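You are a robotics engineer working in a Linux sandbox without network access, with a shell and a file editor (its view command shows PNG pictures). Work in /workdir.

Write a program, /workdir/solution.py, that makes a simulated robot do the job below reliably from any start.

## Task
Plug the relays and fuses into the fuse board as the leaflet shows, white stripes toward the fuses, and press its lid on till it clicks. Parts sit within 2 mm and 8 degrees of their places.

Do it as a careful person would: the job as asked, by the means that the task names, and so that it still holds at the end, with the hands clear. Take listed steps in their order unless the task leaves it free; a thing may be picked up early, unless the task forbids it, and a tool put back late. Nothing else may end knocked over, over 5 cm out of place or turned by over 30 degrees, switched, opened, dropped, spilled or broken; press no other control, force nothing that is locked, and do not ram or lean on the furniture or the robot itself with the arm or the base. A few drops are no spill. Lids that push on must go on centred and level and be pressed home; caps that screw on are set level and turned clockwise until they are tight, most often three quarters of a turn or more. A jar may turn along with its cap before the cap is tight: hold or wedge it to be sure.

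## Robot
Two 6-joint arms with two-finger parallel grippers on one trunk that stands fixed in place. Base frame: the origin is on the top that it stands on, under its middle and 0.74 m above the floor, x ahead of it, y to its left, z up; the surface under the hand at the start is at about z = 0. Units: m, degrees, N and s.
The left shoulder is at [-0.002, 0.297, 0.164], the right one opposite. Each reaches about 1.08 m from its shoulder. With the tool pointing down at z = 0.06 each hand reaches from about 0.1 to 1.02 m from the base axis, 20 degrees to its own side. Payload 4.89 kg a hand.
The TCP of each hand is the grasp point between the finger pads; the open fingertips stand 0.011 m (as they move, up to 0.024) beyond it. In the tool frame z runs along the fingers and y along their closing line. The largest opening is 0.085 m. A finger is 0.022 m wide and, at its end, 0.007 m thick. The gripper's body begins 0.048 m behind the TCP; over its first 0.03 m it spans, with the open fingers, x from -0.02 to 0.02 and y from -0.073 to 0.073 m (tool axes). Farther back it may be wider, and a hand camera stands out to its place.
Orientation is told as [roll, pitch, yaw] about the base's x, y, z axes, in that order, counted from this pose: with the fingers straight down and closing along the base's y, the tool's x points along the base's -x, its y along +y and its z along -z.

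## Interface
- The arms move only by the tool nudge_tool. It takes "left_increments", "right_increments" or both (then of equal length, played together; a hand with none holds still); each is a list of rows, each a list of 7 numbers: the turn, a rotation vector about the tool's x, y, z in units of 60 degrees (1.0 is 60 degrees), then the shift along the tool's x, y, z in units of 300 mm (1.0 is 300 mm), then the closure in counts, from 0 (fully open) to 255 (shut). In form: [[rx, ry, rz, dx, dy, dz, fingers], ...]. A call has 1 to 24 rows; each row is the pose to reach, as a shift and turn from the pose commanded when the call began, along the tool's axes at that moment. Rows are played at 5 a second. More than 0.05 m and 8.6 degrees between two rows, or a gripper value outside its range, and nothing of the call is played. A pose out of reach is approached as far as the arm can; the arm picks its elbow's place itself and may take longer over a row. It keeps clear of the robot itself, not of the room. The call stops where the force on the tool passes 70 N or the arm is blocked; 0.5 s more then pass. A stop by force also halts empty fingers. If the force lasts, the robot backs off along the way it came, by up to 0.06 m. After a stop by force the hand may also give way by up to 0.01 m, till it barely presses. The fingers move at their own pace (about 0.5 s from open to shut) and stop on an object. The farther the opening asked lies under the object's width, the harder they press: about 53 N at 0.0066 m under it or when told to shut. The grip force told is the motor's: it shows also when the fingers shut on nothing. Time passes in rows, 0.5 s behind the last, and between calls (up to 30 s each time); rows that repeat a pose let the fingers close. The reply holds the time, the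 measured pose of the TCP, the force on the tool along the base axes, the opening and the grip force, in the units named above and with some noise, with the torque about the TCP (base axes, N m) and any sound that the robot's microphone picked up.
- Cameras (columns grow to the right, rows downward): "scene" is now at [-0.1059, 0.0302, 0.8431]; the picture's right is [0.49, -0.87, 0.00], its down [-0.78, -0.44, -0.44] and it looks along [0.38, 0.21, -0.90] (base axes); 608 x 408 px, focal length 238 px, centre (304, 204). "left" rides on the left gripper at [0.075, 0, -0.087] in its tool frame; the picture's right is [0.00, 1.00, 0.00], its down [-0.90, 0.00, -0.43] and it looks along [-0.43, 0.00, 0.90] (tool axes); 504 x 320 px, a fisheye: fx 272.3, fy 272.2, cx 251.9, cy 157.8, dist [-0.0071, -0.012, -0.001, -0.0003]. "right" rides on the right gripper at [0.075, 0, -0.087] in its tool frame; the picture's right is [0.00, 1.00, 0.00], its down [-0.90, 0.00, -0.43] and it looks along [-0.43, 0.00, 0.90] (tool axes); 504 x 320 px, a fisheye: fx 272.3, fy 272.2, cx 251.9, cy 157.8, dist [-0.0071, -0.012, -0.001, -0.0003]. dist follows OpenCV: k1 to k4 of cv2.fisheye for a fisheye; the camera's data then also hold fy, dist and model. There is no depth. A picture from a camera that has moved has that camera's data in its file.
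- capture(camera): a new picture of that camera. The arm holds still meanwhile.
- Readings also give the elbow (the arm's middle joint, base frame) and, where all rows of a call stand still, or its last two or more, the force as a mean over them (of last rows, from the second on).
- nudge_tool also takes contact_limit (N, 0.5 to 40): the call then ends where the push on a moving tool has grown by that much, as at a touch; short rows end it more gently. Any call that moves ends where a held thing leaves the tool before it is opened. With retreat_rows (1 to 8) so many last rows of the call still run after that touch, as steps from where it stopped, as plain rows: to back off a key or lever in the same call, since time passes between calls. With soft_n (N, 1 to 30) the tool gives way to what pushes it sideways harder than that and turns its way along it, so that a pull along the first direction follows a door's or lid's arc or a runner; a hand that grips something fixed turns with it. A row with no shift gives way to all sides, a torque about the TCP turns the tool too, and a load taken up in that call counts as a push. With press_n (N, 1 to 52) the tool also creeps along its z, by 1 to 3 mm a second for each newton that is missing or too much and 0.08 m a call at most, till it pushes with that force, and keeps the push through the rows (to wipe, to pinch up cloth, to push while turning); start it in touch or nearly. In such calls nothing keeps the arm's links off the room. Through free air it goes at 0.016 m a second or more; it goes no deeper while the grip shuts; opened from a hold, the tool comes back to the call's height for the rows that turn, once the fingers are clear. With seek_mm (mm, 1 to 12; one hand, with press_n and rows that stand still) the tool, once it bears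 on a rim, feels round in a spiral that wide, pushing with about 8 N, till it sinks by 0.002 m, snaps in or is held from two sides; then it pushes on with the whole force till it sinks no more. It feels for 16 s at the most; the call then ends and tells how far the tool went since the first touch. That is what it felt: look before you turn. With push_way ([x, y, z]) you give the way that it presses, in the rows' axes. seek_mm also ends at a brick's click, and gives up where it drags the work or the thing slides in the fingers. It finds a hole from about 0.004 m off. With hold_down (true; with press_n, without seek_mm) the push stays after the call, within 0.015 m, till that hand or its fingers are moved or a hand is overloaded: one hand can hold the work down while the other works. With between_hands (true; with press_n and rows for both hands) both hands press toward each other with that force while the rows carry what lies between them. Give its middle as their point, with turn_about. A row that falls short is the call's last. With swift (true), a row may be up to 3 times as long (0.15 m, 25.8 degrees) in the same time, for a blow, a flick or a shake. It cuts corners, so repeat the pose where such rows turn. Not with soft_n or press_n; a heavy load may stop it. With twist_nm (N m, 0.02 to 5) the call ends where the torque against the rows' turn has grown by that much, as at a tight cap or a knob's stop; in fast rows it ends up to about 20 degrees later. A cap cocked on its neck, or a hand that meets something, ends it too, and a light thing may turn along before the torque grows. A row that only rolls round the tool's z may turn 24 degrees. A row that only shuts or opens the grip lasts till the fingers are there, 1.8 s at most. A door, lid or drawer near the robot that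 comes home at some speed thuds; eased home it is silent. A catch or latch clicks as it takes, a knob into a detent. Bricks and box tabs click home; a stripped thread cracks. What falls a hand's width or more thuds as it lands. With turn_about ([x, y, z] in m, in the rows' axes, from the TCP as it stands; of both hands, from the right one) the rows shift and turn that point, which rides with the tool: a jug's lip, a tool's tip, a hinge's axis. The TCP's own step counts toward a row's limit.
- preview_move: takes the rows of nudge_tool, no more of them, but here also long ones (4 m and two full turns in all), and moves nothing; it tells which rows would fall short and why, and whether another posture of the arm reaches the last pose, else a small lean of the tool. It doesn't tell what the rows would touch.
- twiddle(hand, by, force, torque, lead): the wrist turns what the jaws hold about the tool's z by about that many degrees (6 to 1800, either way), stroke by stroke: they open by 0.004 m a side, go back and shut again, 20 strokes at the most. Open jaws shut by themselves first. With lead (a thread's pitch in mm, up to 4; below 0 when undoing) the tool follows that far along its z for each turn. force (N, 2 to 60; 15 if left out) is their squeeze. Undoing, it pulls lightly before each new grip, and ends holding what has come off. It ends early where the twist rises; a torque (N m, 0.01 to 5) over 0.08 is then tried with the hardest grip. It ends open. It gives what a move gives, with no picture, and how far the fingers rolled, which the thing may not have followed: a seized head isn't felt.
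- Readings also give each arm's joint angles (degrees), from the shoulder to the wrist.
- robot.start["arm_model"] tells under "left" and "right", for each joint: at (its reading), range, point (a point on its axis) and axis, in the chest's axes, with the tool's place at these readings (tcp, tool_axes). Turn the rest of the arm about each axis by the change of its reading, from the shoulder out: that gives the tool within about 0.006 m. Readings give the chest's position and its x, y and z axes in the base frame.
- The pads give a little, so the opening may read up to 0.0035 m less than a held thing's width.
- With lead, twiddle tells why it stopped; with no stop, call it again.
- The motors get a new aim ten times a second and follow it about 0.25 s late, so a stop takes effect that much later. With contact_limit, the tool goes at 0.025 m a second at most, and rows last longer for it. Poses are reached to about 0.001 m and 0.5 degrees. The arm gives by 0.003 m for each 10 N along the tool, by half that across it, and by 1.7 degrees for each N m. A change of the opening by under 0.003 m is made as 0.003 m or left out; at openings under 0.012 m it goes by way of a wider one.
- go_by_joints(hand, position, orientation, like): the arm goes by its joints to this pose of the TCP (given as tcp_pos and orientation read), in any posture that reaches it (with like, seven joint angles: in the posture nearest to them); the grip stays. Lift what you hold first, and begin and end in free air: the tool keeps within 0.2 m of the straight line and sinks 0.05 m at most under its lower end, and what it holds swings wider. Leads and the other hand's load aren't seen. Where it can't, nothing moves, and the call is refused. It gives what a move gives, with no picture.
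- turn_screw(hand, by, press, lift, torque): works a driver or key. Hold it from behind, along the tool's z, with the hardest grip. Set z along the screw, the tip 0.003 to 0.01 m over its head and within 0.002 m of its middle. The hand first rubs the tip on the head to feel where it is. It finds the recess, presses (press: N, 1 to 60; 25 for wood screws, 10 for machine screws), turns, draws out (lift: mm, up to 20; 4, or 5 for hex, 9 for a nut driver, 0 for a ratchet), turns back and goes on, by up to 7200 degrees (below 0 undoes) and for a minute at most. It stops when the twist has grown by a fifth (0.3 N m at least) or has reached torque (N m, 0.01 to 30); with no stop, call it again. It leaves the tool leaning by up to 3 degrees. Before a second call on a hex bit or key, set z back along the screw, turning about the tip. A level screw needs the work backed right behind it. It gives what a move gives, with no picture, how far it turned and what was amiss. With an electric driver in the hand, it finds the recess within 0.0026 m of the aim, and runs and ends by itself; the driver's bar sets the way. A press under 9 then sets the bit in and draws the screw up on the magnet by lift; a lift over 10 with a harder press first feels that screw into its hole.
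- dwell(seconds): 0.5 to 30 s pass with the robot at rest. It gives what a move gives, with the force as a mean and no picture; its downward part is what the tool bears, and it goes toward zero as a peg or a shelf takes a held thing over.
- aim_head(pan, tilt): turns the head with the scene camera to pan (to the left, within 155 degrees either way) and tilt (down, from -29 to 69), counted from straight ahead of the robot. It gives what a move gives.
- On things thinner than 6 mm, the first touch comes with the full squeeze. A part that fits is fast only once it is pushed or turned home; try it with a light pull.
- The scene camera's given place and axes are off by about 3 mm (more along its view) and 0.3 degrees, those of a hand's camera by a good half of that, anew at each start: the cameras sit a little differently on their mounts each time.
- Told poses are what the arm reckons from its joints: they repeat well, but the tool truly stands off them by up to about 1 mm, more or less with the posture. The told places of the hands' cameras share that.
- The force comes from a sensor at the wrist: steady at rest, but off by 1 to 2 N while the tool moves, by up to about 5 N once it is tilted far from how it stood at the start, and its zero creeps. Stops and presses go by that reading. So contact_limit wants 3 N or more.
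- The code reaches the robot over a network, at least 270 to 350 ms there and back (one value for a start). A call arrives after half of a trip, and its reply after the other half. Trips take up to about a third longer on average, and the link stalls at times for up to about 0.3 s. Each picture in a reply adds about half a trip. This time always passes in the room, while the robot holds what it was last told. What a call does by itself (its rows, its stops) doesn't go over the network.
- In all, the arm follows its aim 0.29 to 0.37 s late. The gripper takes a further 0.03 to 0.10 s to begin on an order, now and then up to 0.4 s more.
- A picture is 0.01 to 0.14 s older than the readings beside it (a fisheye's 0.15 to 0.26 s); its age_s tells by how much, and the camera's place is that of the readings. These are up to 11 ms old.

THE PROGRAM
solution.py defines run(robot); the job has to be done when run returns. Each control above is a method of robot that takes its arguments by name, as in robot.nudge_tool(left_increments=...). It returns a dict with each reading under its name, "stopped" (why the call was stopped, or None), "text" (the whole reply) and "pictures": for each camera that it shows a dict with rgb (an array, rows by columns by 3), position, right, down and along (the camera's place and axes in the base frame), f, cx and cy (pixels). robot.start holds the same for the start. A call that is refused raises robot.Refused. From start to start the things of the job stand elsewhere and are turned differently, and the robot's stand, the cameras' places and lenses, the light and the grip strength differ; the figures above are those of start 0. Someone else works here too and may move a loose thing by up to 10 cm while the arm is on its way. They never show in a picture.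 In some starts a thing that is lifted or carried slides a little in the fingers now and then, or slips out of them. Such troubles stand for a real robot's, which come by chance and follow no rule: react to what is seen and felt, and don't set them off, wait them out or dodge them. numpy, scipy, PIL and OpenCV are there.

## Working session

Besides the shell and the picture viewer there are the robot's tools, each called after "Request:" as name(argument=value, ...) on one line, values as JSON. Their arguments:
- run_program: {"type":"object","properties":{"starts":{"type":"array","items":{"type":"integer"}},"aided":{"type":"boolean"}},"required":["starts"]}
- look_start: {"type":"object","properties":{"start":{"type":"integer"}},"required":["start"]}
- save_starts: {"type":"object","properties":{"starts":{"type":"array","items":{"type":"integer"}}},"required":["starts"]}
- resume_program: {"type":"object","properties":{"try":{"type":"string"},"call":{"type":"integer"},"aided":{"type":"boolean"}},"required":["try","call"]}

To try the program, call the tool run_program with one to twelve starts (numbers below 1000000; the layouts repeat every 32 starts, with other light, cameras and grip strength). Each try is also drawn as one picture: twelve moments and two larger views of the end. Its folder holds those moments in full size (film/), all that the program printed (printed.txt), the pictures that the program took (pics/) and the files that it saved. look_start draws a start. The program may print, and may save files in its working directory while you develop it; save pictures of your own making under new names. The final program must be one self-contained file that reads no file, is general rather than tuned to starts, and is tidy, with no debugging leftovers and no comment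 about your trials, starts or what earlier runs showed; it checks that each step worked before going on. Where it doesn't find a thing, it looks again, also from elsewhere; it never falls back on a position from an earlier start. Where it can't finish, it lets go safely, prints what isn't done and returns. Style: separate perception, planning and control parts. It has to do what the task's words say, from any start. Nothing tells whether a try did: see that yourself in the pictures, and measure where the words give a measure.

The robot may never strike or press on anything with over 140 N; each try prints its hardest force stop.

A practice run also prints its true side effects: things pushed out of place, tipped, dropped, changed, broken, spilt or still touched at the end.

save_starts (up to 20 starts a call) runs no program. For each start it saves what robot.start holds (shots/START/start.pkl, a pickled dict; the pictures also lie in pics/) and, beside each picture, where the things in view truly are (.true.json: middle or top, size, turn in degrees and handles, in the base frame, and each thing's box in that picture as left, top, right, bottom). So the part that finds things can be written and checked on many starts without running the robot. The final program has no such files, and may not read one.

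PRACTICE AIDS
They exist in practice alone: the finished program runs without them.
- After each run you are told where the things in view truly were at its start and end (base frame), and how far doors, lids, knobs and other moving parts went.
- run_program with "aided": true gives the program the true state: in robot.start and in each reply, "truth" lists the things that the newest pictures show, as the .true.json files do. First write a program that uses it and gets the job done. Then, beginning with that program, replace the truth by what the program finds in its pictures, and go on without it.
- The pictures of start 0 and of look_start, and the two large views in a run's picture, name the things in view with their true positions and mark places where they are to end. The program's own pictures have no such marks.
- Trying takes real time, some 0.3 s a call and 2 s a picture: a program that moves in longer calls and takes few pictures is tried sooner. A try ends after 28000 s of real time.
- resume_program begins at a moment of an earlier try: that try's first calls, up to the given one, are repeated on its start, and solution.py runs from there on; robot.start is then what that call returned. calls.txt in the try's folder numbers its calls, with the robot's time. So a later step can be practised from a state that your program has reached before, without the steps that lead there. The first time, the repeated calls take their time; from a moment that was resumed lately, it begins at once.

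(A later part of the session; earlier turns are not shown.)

```bash
cd /workdir && cat dev/lib.py dev/base.py dev/kin.py dev/e5.py dev/geo3.py dev/mont.py
```

```text
import glob,pickle,sys,os
_src=''.join(open(f).read() for f in sorted(glob.glob('/workdir/src/*.py')))
exec(compile(_src,'all','exec'))
np.set_printoptions(precision=3,suppress=True,linewidth=170)
def load(p): return pickle.load(open(p,'rb'))
def pic(p):
    d=load(p if p.endswith('.pkl') else p+'.pkl'); return list(d['pictures'].values())[0]
def draw(view,edges,pose,sc=4,box=None,gain=1.3):
    e=edges.where(view.in_sight(carry(pose,edges.point))); px=view.pixels(carry(pose,e.point))
    if box is None:
        lo=np.maximum(px.min(0).astype(int)-15,0); hi=px.max(0).astype(int)+15
    else: lo,hi=np.array(box[:2]),np.array(box[2:])
    im=(255*(view.rgb[lo[1]:hi[1],lo[0]:hi[0],::-1]/255)**(1/gain)).astype(np.uint8)
    im=cv2.resize(im,None,fx=sc,fy=sc,interpolation=cv2.INTER_CUBIC)
    for p in ((px-lo+0.5)*sc-0.5): cv2.circle(im,(int(round(p[0]*16)),int(round(p[1]*16))),14,(255,0,255),-1,cv2.LINE_AA,4)
    return im[::-1,::-1].copy() if view.bend is not None else im
def sheet(ims,cols,path,size=None):
    h=max(i.shape[0] for i in ims); w=max(i.shape[1] for i in ims)
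    if size: w,h=size; ims=[cv2.resize(i,None,fx=min(w/i.shape[1],h/i.shape[0])*.999,fy=min(w/i.shape[1],h/i.shape[0])*.999,interpolation=cv2.INTER_AREA) for i in ims]
    ims=[np.pad(i,((0,h-i.shape[0]),(0,w-i.shape[1]),(0,0))) for i in ims]
    while len(ims)%cols: ims.append(ims[0]*0)
    cv2.imwrite(path,np.vstack([np.hstack(ims[i:i+cols]) for i in range(0,len(ims),cols)]))
import numpy as np, cv2, pickle
from scipy.spatial.transform import Rotation as Rot
R0=np.diag([-1.0,1.0,-1.0])
def ori(r=0,p=0,y=0): return Rot.from_euler('xyz',[r,p,y],degrees=True).as_matrix()@R0
class Arm:
    def __init__(s,robot,side):
        s.robot=robot; s.side=side; s.read(robot.start); s.p,s.R=s.mp.copy(),s.mR.copy(); s.g=0
    def read(s,r):
        s.last=r
        s.mp=np.array(r[s.side+'_tcp_pos'],float); s.mR=ori(*r[s.side+'_orientation'])
        s.F=np.array(r[s.side+'_wrist_force']); s.w=r[s.side+'_gripper_width']
    def rows(s,poses):
        return [[*(Rot.from_matrix(s.R.T@R).as_rotvec()/np.radians(60)),*(s.R.T@(p-s.p)/0.3),g] for p,R,g in poses]
    def play(s,poses,**kw):
        rows=[[float(v) for v in r] for r in s.rows(poses)]
        r=s.robot.nudge_tool(**{s.side+'_increments':rows},**kw)
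        s.read(r); s.g=poses[-1][2]
        if r['stopped'] or kw.get('press_n'):
            s.p,s.R=s.mp.copy(),s.mR.copy()
        else:
            s.p,s.R=poses[-1][0].copy(),poses[-1][1].copy()
            if 'short' in r['text'] or np.linalg.norm(s.p-s.mp)>0.01:
                print('FELL SHORT',s.p,s.mp,r['text'].split('head pan')[1]); s.p,s.R=s.mp.copy(),s.mR.copy()
        return r
    def go(s,p=None,R=None,g=None,step=0.045,hold=0,**kw):
        p=s.p if p is None else np.array(p,float); R=s.R if R is None else R; g=s.g if g is None else g
        rv=Rot.from_matrix(R@s.R.T).as_rotvec()
        n=int(max(1,np.ceil(np.linalg.norm(p-s.p)/step),np.ceil(np.degrees(np.linalg.norm(rv))/8)))
        poses=[(s.p+(p-s.p)*k/n,Rot.from_rotvec(rv*k/n).as_matrix()@s.R,g) for k in range(1,n+1)]
        poses+=[poses[-1]]*hold
        for i in range(0,len(poses),24):
            r=s.play(poses[i:i+24],**kw)
            if r['stopped']:
                print('STOPPED',s.side,r['stopped']); break
        return r
LOG=[]
def snap(robot,cam,name):
    r=robot.capture(camera=cam)
    pic=r['pictures'][cam]
    pickle.dump({k:v for k,v in r.items()},open(name+'.pkl','wb'))
    cv2.imwrite(name+'.png',pic['rgb'][:,:,::-1])
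    return r
def turn(v): return cv2.Rodrigues(np.asarray(v,float))[0]
def turn_of(R): return Rot.from_matrix(R).as_rotvec()
class Chain:
    def __init__(s,start,side):
        m=start['arm_model'][side]; o=np.array(start['chest position']); A=np.array(start['chest axes']).T
        s.used=[i for i,a in enumerate(m['axis']) if np.any(a)]
        s.at=np.array(m['at'])[s.used]; s.range=np.array(m['range'])[s.used]
        s.point=np.array(m['point'])[s.used]@A.T+o; s.axis=np.array(m['axis'])[s.used]@A.T
        s.axis/=np.linalg.norm(s.axis,axis=1)[:,None]
        s.tcp=A@m['tcp']+o; s.R=Rot.from_matrix(A@np.array(m['tool_axes']).T).as_matrix()
    def fk(s,q):
        R,t=np.eye(3),np.zeros(3); P=[];Ax=[]
        for p,a,d in zip(s.point,s.axis,np.radians(q-s.at)):
            P.append(R@p+t); Ax.append(R@a); T=turn(a*d); t=t+R@(p-T@p); R=R@T
        return R@s.tcp+t,R@s.R,np.array(P),np.array(Ax)
    def ik(s,p,R,q):
        q=np.array(q,float)
        for _ in range(30):
            p0,R0_,P,A=s.fk(q); e=np.r_[p-p0,turn_of(R@R0_.T)]
            if np.abs(e).max()<2e-4: return q
            J=np.vstack([np.cross(A,p0-P).T,A.T]); d=np.degrees(np.linalg.solve(J.T@J+1e-5*np.eye(6),J.T@e))
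            q+=d*min(1,20/np.abs(d).max())
    def seven(s,q):
        o=np.zeros(7); o[s.used]=q; return [float(v) for v in o]
def rpy(R): return [float(v) for v in Rot.from_matrix(R@R0.T).as_euler('xyz',degrees=True)]
def short(r,side):
    t=r['text'].split('\n')
    i=[k for k,l in enumerate(t) if l.startswith('head pan')]
    print(r.get('time'),side,r.get(side+'_tcp_pos'),r.get(side+'_orientation'),'F',r.get(side+'_wrist_force'),'w',r.get(side+'_gripper_width'),r.get(side+'_finger_force'),'q',r.get(side+'_joint angles'),'|',' / '.join(t[i[0]+1:] if i else t))
def joints(A,q):
    C=Chain(A.robot.start,A.side); q=np.array(q,float); q0=C.ik(A.p,A.R,curq(A)); n=1
    while True:
        ps=[C.fk(q0+(q-q0)*k/n)[:2] for k in range(n+1)]
        if all(np.linalg.norm(a[0]-b[0])<0.045 and np.linalg.norm(turn_of(a[1]@b[1].T))<np.radians(8) for a,b in zip(ps,ps[1:])): break
        n+=1+n//4
    ps=[(p,R,A.g) for p,R in ps[1:]]
    for i in range(0,len(ps),24):
        r=A.play(ps[i:i+24])
        if r['stopped']: break
    short(r,A.side); return r
def curq(A): return np.array(A.last[A.side+'_joint angles'])[[0,1,3,4,5,6]]
def down(j1,j2,j3,j6): return [j1,j2,j3,j2+j3,90,j6]
def park(A):
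    q=curq(A)
    joints(A,down(q[0],0,25,q[0])); joints(A,down(90,0,25,90))
def unpark(A):
    joints(A,down(50,0,25,50)); joints(A,down(50,0,100,50))
import pickle
def rd(r,side):
    return pose_of(r[side+'_tcp_pos'],Rotation.from_euler('xyz',r[side+'_orientation'],degrees=True).as_matrix()@FINGERS_DOWN)
def P4(A): return pose_of(A.mp,A.mR)
def go4(A,T,**kw): return A.go(T[:3,3],T[:3,:3],**kw)
def W(w): return float(np.clip((0.085-w)/0.085*255,0,255))
def say(r,side,tag=''):
    t=r['text'].split('\n'); i=[k for k,l in enumerate(t) if l.startswith('head pan')]
    print(tag,r.get('time'),r.get(side+'_tcp_pos'),r.get(side+'_orientation'),'F',r.get(side+'_wrist_force'),'w',r.get(side+'_gripper_width'),r.get(side+'_finger_force'),'|',' / '.join(t[i[0]+1:] if i else t)[:200])
def settle(A,T,tag=''):
    go4(A,T,hold=2)
    for k in range(4):
        e=step_between(P4(A),T); print('   settle',tag,(e*[1e3,1e3,1e3,1,1,1]).round(2))
        if np.abs(e[:2]).max()<0.00015 and np.abs(e[3:]).max()<0.25: break
        go4(A,pose_of(A.p,A.R)@stepped(e*0.8),hold=2)
def look(A,name):
    q=A.go(hold=1); r=snap(A.robot,A.side,name); pickle.dump(dict(q,pictures=r["pictures"]),open(name+".pkl","wb")); return r
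DOWN=pose_of(axes=FINGERS_DOWN)
def features():
    F=[]
    for y in (66,22,-22,-66):
        F+=[(34,y,2.3,7.8,-1),(26,y+8.4,7.8,2.3,-1),(26,y-8.4,7.8,2.3,-1),(17.7,y,7.8,2.3,-1),(10.15,y,2.3,23.5,1)]
    F+=[(-24.1,y,25.9,2.3,-1) for y in (72,49,26,3,-20)]+[(-24.1,y,16.1,2.3,-1) for y in (-41,-60,-79)]
    return sum((patch_edges(x*MM,y*MM,l*MM,w*MM,s) for x,y,l,w,s in F),NO_EDGES)
def calib(A,s):
    ALL=features(); P0=level_pose(0.1815,0,0.04,0); V=[]
    for i,(y,z) in enumerate(((0,0.12),(-s*90,0.12),(s*90,0.14),(s*90,0.09))):
        go4(A,level_pose(0.19,0,z,y)@DOWN,g=0); V.append(View(look(A,'cal_%s%d'%(A.side,i))['pictures'][A.side]))
    seen=lambda s:[inverse(v.told@stepped(s[6:]))@P0@stepped(s[:6]) for v in V]
    f=fit_step(V,lambda e:ALL,seen,[.005,.005,1e-5,.3,.3,2,.002,.002,.002,.3,.3,.3],(8,6,4,3,2,1.5))
    print('joint',(f.step*np.tile([1e3,1e3,1e3,1,1,1],2)).round(2),f.support)
    A.fix=stepped(f.step[6:]); A.board=P0@stepped(f.step[:6])
def plug(A,s,t,name,sx,sy,body,pin,span,deep):
    c=np.array(t['centre']); top=0.018+body; yaw=t['yaw']+90+s*90
    G=level_pose(c[0],c[1],top-deep+0.023,yaw)@DOWN
    go4(A,shifted(z=0.13-G[2,3])@G,g=W(span+0.014))
    go4(A,shifted(z=0.035)@G@shifted(-0.05)); look(A,name+'_a')
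    go4(A,shifted(z=0.02)@G); settle(A,G); look(A,name+'_b')
    say(A.go(g=255,hold=4),A.side,'grip'); look(A,name+'_c')
    held=inverse(P4(A))@level_pose(c[0],c[1],0.018,t['yaw']+90); held[1,3]=0
    A.go(A.p+[0,0,0.015],step=0.005); A.go(A.p+[0,0,0.06]); look(A,name+'_d')
    T=A.board@shifted(sx*MM,sy*MM)@inverse(held)
    go4(A,shifted(z=0.06)@T); settle(A,shifted(z=pin+0.002)@T); look(A,name+'_e')
    for k in range(int(pin/0.002)+8):
        r=A.go(A.p-[0,0,0.002],hold=2); say(r,A.side,'cmd %.1f act %.1f'%((A.p[2]-T[2,3])*1e3,(A.mp[2]-T[2,3])*1e3))
        if A.F[2]>48: break
    look(A,name+'_f')
    for k in range(8):
        r=A.go(A.p+[0,0,0.002],hold=2); say(r,A.side,'cmd %.1f act %.1f'%((A.p[2]-T[2,3])*1e3,(A.mp[2]-T[2,3])*1e3))
        if A.F[2]<-3: break
    A.go(A.p-[0,0,0.001],hold=2)
    say(A.go(g=W(span+0.006),hold=3),A.side,'open')
    A.go(A.p+[0,0,0.03],step=0.01); r=look(A,name+'_g'); print([(q['name'],q['centre'],q['yaw'],q['tilt']) for q in r['truth'] if q['name']==t['name']])
    A.go(A.p+[0,0,0.03])
def run(robot):
    L=Arm(robot,'left'); Rr=Arm(robot,'right')
    robot.aim_head(pan=0,tilt=69)
    L.go(L.p*[1,1,0]+[0,0,0.42]); Rr.go(Rr.p*[1,1,0]+[0,0,0.42])
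    park(L); park(Rr)
    T=snap(robot,'scene','parked')['truth']; T={t['name']:t for t in T}
    unpark(Rr); calib(Rr,1)
    plug(Rr,1,T['grey relay'],'grey',26,22,0.026,0.011,0.028,0.016)
    plug(Rr,1,T['black relay'],'black',26,66,0.026,0.011,0.028,0.016)
    Rr.go([0.25,0.03,0.28],ori()); park(Rr); unpark(L); calib(L,-1)
    plug(L,-1,T['large yellow fuse'],'ly',-24.1,49,0.0216,0.0127,0.029,0.015)
    plug(L,-1,T['small red fuse'],'sr',-24.1,-60,0.012,0.0065,0.019,0.009)
__name__='x'
exec(open('/workdir/dev/geo.py').read())
from scipy.optimize import least_squares
def seg(a,b,n,br=(0,0,0),sp=0.12):
    a,b=np.array(a,float)*MM,np.array(b,float)*MM; t=np.linspace(sp,1-sp,n)[:,None]
    return Edges(a+t*(b-a),np.tile(unit(b-a),(n,1)),np.tile(np.array(br,float),(n,1)))
def rect(hx,hy,z,n=10,cx=0,sh=0): 
    return [seg((cx+hx,-hy,z),(cx+hx,hy,z),n,(-sh,0,0)),seg((cx-hx,-hy,z),(cx-hx,hy,z),n,(sh,0,0)),seg((cx-hx,hy,z),(cx+hx,hy,z),n,(0,-sh,0)),seg((cx-hx,-hy,z),(cx+hx,-hy,z),n,(0,sh,0))]
def boxv(hx,hy,z0,z1,eye,n=10,inner=True,hx0=None,hy0=None,vert=True):
    hx0=hx0 or hx; hy0=hy0 or hy
    e=eye*1e3; vis=[e[0]>hx,e[0]<-hx,e[1]>hy,e[1]<-hy]; out=[]
    for k,(t,b) in enumerate(zip(rect(hx,hy,z1,n),rect(hx0,hy0,z0,n))):
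        if vis[k]: out.append(b)
        if inner or not vis[k]: out.append(t)
    if vert:
      for i,sx in ((0,1),(1,-1)):
        for j,sy in ((2,1),(3,-1)):
            if vis[i]!=vis[j]: out.append(seg((sx*hx0,sy*hy0,z0),(sx*hx0,sy*hy0,z1),n//2,sp=.25))
    return out
def shapefit(Vs,P,p0,sig,shape,reaches=(5,3,2,2,1.5),show=None):
    names=list(p0); x0=np.array([p0[k] for k in names]+[0,0,0]); sg=np.array([sig.get(k,1) for k in names]+[2,2,2.]); x=x0.copy()
    pose=lambda x:P@level_pose(x[-3]*MM,x[-2]*MM,0,x[-1])
    for reach in reaches:
        eyes=[carry(inverse(pose(x)),v.pose[:3,3]) for v in Vs]; xx=x.copy()
        E=lambda x,eye:sum(shape(dict(zip(names,x)),eye),NO_EDGES)
        M=[];K=[]
        for v,eye in zip(Vs,eyes):
            e=E(x,eye); k=v.in_sight(carry(pose(x),e.point)); K.append(k); M.append(match_edges(v,e,pose(x),reach))
        def res(x):
            r=[((v.pixels(carry(pose(x),E(x,eye).point[k]))-m.pixel)*m.normal).sum(1)*np.sqrt(m.weight) for v,eye,m,k in zip(Vs,eyes,M,K)]
            return np.concatenate(r+[(x-x0)/sg*0.3])
        x=least_squares(res,x,loss='cauchy',f_scale=reach/4,diff_step=None,x_scale=1).x
    r=res(x); print({k:round(float(v),2) for k,v in zip(names+['x','y','yaw'],x)},'mad',np.median(np.abs(r)).round(2))
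    return [draw(v,E(x,eye),pose(x),6 if show is None else show) for v,eye in zip(Vs,eyes)]
ims=[]
Vs=[V('lid%d'%i,'right') for i in range(3)]
def lid(p,eye): return boxv(p['hx'],p['hy'],p['zt'],64,eye,12,False)+rect(p['X'],p['Y'],p['Z'],20)[:]+rect(p['X0'],p['Y0'],0,20)
ims+=shapefit(Vs,level_pose(0.212,0.261,0,22),dict(hx=5,hy=30,zt=44,X=56,Y=94,Z=42,X0=57,Y0=95),dict(Z=3,zt=3),lid,show=4)
FIX['right']=stepped([.08e-3,-1.17e-3,2.87e-3,.06,.25,.11]); 
def relay(p,eye): return boxv(p['h'],p['h'],0,p['z'],eye,10,False)+rect(p['sx'],p['sy'],p['z'],8,p['sc'],1)
Vs=[V(n,'right') for n in ('rblock','gr_a','gr_b','gr_c','gr_d')]
ims+=shapefit(Vs,level_pose(0.067,0.232,0.018,3),dict(h=13.7,z=26,sx=2.8,sy=12,sc=-9.5),{},relay)[-2:]
Vs=[V(n,'right','011') for n in ('black_a','black_b','grey_a')]
ims+=shapefit(Vs,level_pose(0.07,0.172,0.018,3),dict(h=13.7,z=26,sx=2.8,sy=12,sc=-9.5),{},relay)[:2]
def fuse(p,eye): return boxv(p['hx'],p['hy'],0,p['z'],eye,10,True,p['hx0'],p['hy0'])
Vs=[V(n,'left') for n in ('fblock','lo_a','lo_b','lo_c','lo_d')]
ims+=shapefit(Vs,level_pose(0.198,-0.157,0.018,7),dict(hx=14.6,hy=4.45,z=21.6,hx0=14.6,hy0=4.2),{},fuse)[2:3]
Vs=[V(n,'left','011') for n in ('ly_a','ly_b')]
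ims+=shapefit(Vs,level_pose(0.262,-0.187,0.018,7),dict(hx=14.6,hy=4.45,z=21.6,hx0=14.6,hy0=4.2),{},fuse)
Vs=[V(n,'left','011') for n in ('sr_a','sr_b')]
ims+=shapefit(Vs,level_pose(0.207,-0.2325,0.018,7),dict(hx=14.6,hy=4.45,z=21.6,hx0=14.6,hy0=4.2),{},fuse)
ims+=shapefit(Vs,level_pose(0.2115,-0.27,0.018,7),dict(hx=9.55,hy=2.55,z=12,hx0=9.55,hy0=2.3),{},fuse)
Vs=[V(n,'left','011') for n in ('ly_a','ly_b')]
ims+=shapefit(Vs,level_pose(0.257,-0.149,0.018,7),dict(hx=9.55,hy=2.55,z=12,hx0=9.55,hy0=2.3),{},fuse)[1:]
sheet(ims,5,'tmp/a.png',(400,440))
import sys,cv2,numpy as np
# usage: mont.py out cols scale crop(x0,y0,x1,y1|-) gain files...
out,cols,sc,crop,gain=sys.argv[1],int(sys.argv[2]),float(sys.argv[3]),sys.argv[4],float(sys.argv[5])
ims=[]
for f in sys.argv[6:]:
    im=cv2.imread(f)
    if im.shape[1]==504: im=im[::-1,::-1]
    if crop!='-':
        x0,y0,x1,y1=map(int,crop.split(',')); im=im[y0:y1,x0:x1]
    im=(255*(im/255.)**(1/gain)).astype(np.uint8)
    im=cv2.resize(im,None,fx=sc,fy=sc,interpolation=cv2.INTER_CUBIC)
    if ims and im.shape!=ims[0].shape: im=cv2.resize(im,ims[0].shape[1::-1])
    cv2.putText(im,'/'.join(f.split('/')[-2:])[-30:],(3,14),0,0.45,(0,255,255),1); ims.append(im)
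while len(ims)%cols: ims.append(ims[0]*0)
cv2.imwrite(out,np.vstack([np.hstack(ims[i:i+cols]) for i in range(0,len(ims),cols)]))
```

```bash
cd /workdir && cat dev/geo.py | head -30; sed -i "s/('black_a','black_b','grey_a')/('black_a','black_b')/" dev/geo3.py && python dev/geo3.py
```

```text
exec(open('/workdir/dev/lib.py').read())
FIX={'left':stepped([-.058e-3,-1.377e-3,-.51e-3,-.131,.007,-.137]),'right':stepped([.376e-3,-1.805e-3,2.798e-3,-.133,.188,-.012])}
BP={'left':level_pose(.183-.001359,.0008-.00006,.04,0.025),'right':level_pose(.183-.00241,.0008-.001536,.04,-0.009)}
def V(name,side,d='009'): return View(pic(f'runs/{d}_start1/{name}'),FIX[side])
def plane(v,pose,x0,x1,y0,y1,res,grid=5,gain=1.4):
    X,Y=np.meshgrid(np.arange(x1,x0,-res),np.arange(y1,y0,-res),indexing='ij')
    im=np.clip(v.sample(v.pixels(carry(pose,np.stack([X,Y,0*X],-1)*MM))),0,255)[:,:,::-1]
    im=(255*(im/255)**(1/gain)).astype(np.uint8).copy()
    for x in np.arange(np.ceil(x0/grid)*grid,x1,grid):
        for y in np.arange(np.ceil(y0/grid)*grid,y1,grid):
            cv2.circle(im,(int(round((y1-y)/res)),int(round((x1-x)/res))),2 if x==0 or y==0 else 1,(0,0,255),-1)
    return im
if __name__=='__main__':
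    a=plane(V('board_right0','right'),BP['right'],-75,110,-125,125,0.25,10)
    b=plane(V('board_right7','right'),BP['right'],-75,110,-125,125,0.25,10)
    c=plane(V('board_right6','right'),BP['right'],-75,110,-125,125,0.25,10)
    d=plane(V('board_left6','left','008'),BP['left'],-75,110,-125,125,0.25,10)
    sheet([a,b,c,d],2,'tmp/a.png')
{'hx': 4.6, 'hy': 29.0, 'zt': 41.0, 'X': 55.95, 'Y': 92.06, 'Z': 44.29, 'X0': 57.3, 'Y0': 95.5, 'x': -1.15, 'y': -1.02, 'yaw': -0.32} mad 0.25
{'h': 13.89, 'z': 24.82, 'sx': 2.67, 'sy': 11.76, 'sc': -9.07, 'x': 0.09, 'y': -1.15, 'yaw': -0.41} mad 0.18
{'h': 13.1, 'z': 26.0, 'sx': 2.71, 'sy': 11.66, 'sc': -10.25, 'x': 0.2, 'y': -1.15, 'yaw': -1.06} mad 0.26
{'hx': 14.5, 'hy': 4.13, 'z': 21.96, 'hx0': 13.35, 'hy0': 3.78, 'x': -0.06, 'y': 0.8, 'yaw': 0.31} mad 0.18
{'hx': 14.62, 'hy': 4.01, 'z': 21.51, 'hx0': 14.13, 'hy0': 4.14, 'x': 0.24, 'y': 0.31, 'yaw': 0.71} mad 0.23
{'hx': 14.54, 'hy': 4.37, 'z': 21.16, 'hx0': 14.02, 'hy0': 3.68, 'x': 0.82, 'y': 0.96, 'yaw': 0.2} mad 0.17Traceback (most recent call last):
  File "/workdir/dev/geo3.py", line 52, in <module>
    ims+=shapefit(Vs,level_pose(0.2115,-0.27,0.018,7),dict(hx=9.55,hy=2.55,z=12,hx0=9.55,hy0=2.3),{},fuse)
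         ~~~~~~~~^^^^^^^^^^^^^^^^^^^^^^^^^^^^^^^^^^^^^^^^^^^^^^^^^^^^^^^^^^^^^^^^^^^^^^^^^^^^^^^^^^^^^^^^^
  File "/workdir/dev/geo3.py", line 32, in shapefit
    x=least_squares(res,x,loss='cauchy',f_scale=reach/4,diff_step=None,x_scale=1).x
      ~~~~~~~~~~~~~^^^^^^^^^^^^^^^^^^^^^^^^^^^^^^^^^^^^^^^^^^^^^^^^^^^^^^^^^^^^^^
    return func(*args, **kwargs)
    result = trf(vector_fun.fun, vector_fun.jac, x0, f0, J0, lb, ub, ftol, xtol,
                 gtol, max_nfev, x_scale, loss_function, tr_solver,
                 tr_options.copy(), verbose, callback=callback_wrapped)
    return trf_no_bounds(
        fun, jac, x0, f0, J0, ftol, xtol, gtol, max_nfev, x_scale,
        loss_function, tr_solver, tr_options, verbose, callback=callback)
    f_new = fun(x_new)
    self._update_fun()
    ~~~~~~~~~~~~~~~~^^
    self.f = self.fun_wrapped(xp_copy(self.x))
             ~~~~~~~~~~~~~~~~^^^^^^^^^^^^^^^^^
    return np.atleast_1d(self.fun(x))
                         ~~~~~~~~^^^
    return self.f(x, *self.args, **self.kwargs)
           ~~~~~~^^^^^^^^^^^^^^^^^^^^^^^^^^^^^^
  File "/workdir/dev/geo3.py", line 30, in res
    r=[((v.pixels(carry(pose(x),E(x,eye).point[k]))-m.pixel)*m.normal).sum(1)*np.sqrt(m.weight) for v,eye,m,k in zip(Vs,eyes,M,K)]
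                                ~~~~~~~~~~~~~~^^^
IndexError: boolean index did not match indexed array along axis 0; size of axis is 70 but size of corresponding boolean axis is 60
```

```bash
cd /workdir && ls runs/011_start1 | head -100; python dev/mont.py tmp/a.png 3 1.25 - 1.3 runs/011_start1/grey_b.png runs/011_start1/grey_d.png runs/011_start1/grey_e.png runs/011_start1/ly_a.png runs/011_start1/ly_d.png runs/011_start1/ly_e.png runs/011_start1/sr_b.png runs/011_start1/sr_d.png runs/011_start1/sr_e.png runs/011_start1/sr_g.png runs/011_start1/cal_left0.png runs/011_start1/cal_left2.png; python dev/mont.py tmp/b.png 1 3 - 1.3 runs/011_start1/parked.png
```

```text
black_a.pkl
black_a.png
black_b.pkl
black_b.png
black_c.pkl
black_c.png
black_d.pkl
black_d.png
black_e.pkl
black_e.png
black_f.pkl
black_f.png
black_g.pkl
black_g.png
cal_left0.pkl
cal_left0.png
cal_left1.pkl
cal_left1.png
cal_left2.pkl
cal_left2.png
cal_left3.pkl
cal_left3.png
cal_right0.pkl
cal_right0.png
cal_right1.pkl
cal_right1.png
cal_right2.pkl
cal_right2.png
cal_right3.pkl
cal_right3.png
calls.txt
film
film.png
grey_a.pkl
grey_a.png
grey_b.pkl
grey_b.png
grey_c.pkl
grey_c.png
grey_d.pkl
grey_d.png
grey_e.pkl
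grey_e.png
grey_f.pkl
grey_f.png
grey_g.pkl
grey_g.png
ly_a.pkl
ly_a.png
ly_b.pkl
ly_b.png
ly_c.pkl
ly_c.png
ly_d.pkl
ly_d.png
ly_e.pkl
ly_e.png
ly_f.pkl
ly_f.png
ly_g.pkl
ly_g.png
parked.pkl
parked.png
pics
printed.txt
solution.py
sr_a.pkl
sr_a.png
sr_b.pkl
sr_b.png
sr_c.pkl
sr_c.png
sr_d.pkl
sr_d.png
sr_e.pkl
sr_e.png
sr_f.pkl
sr_f.png
sr_g.pkl
sr_g.png
```

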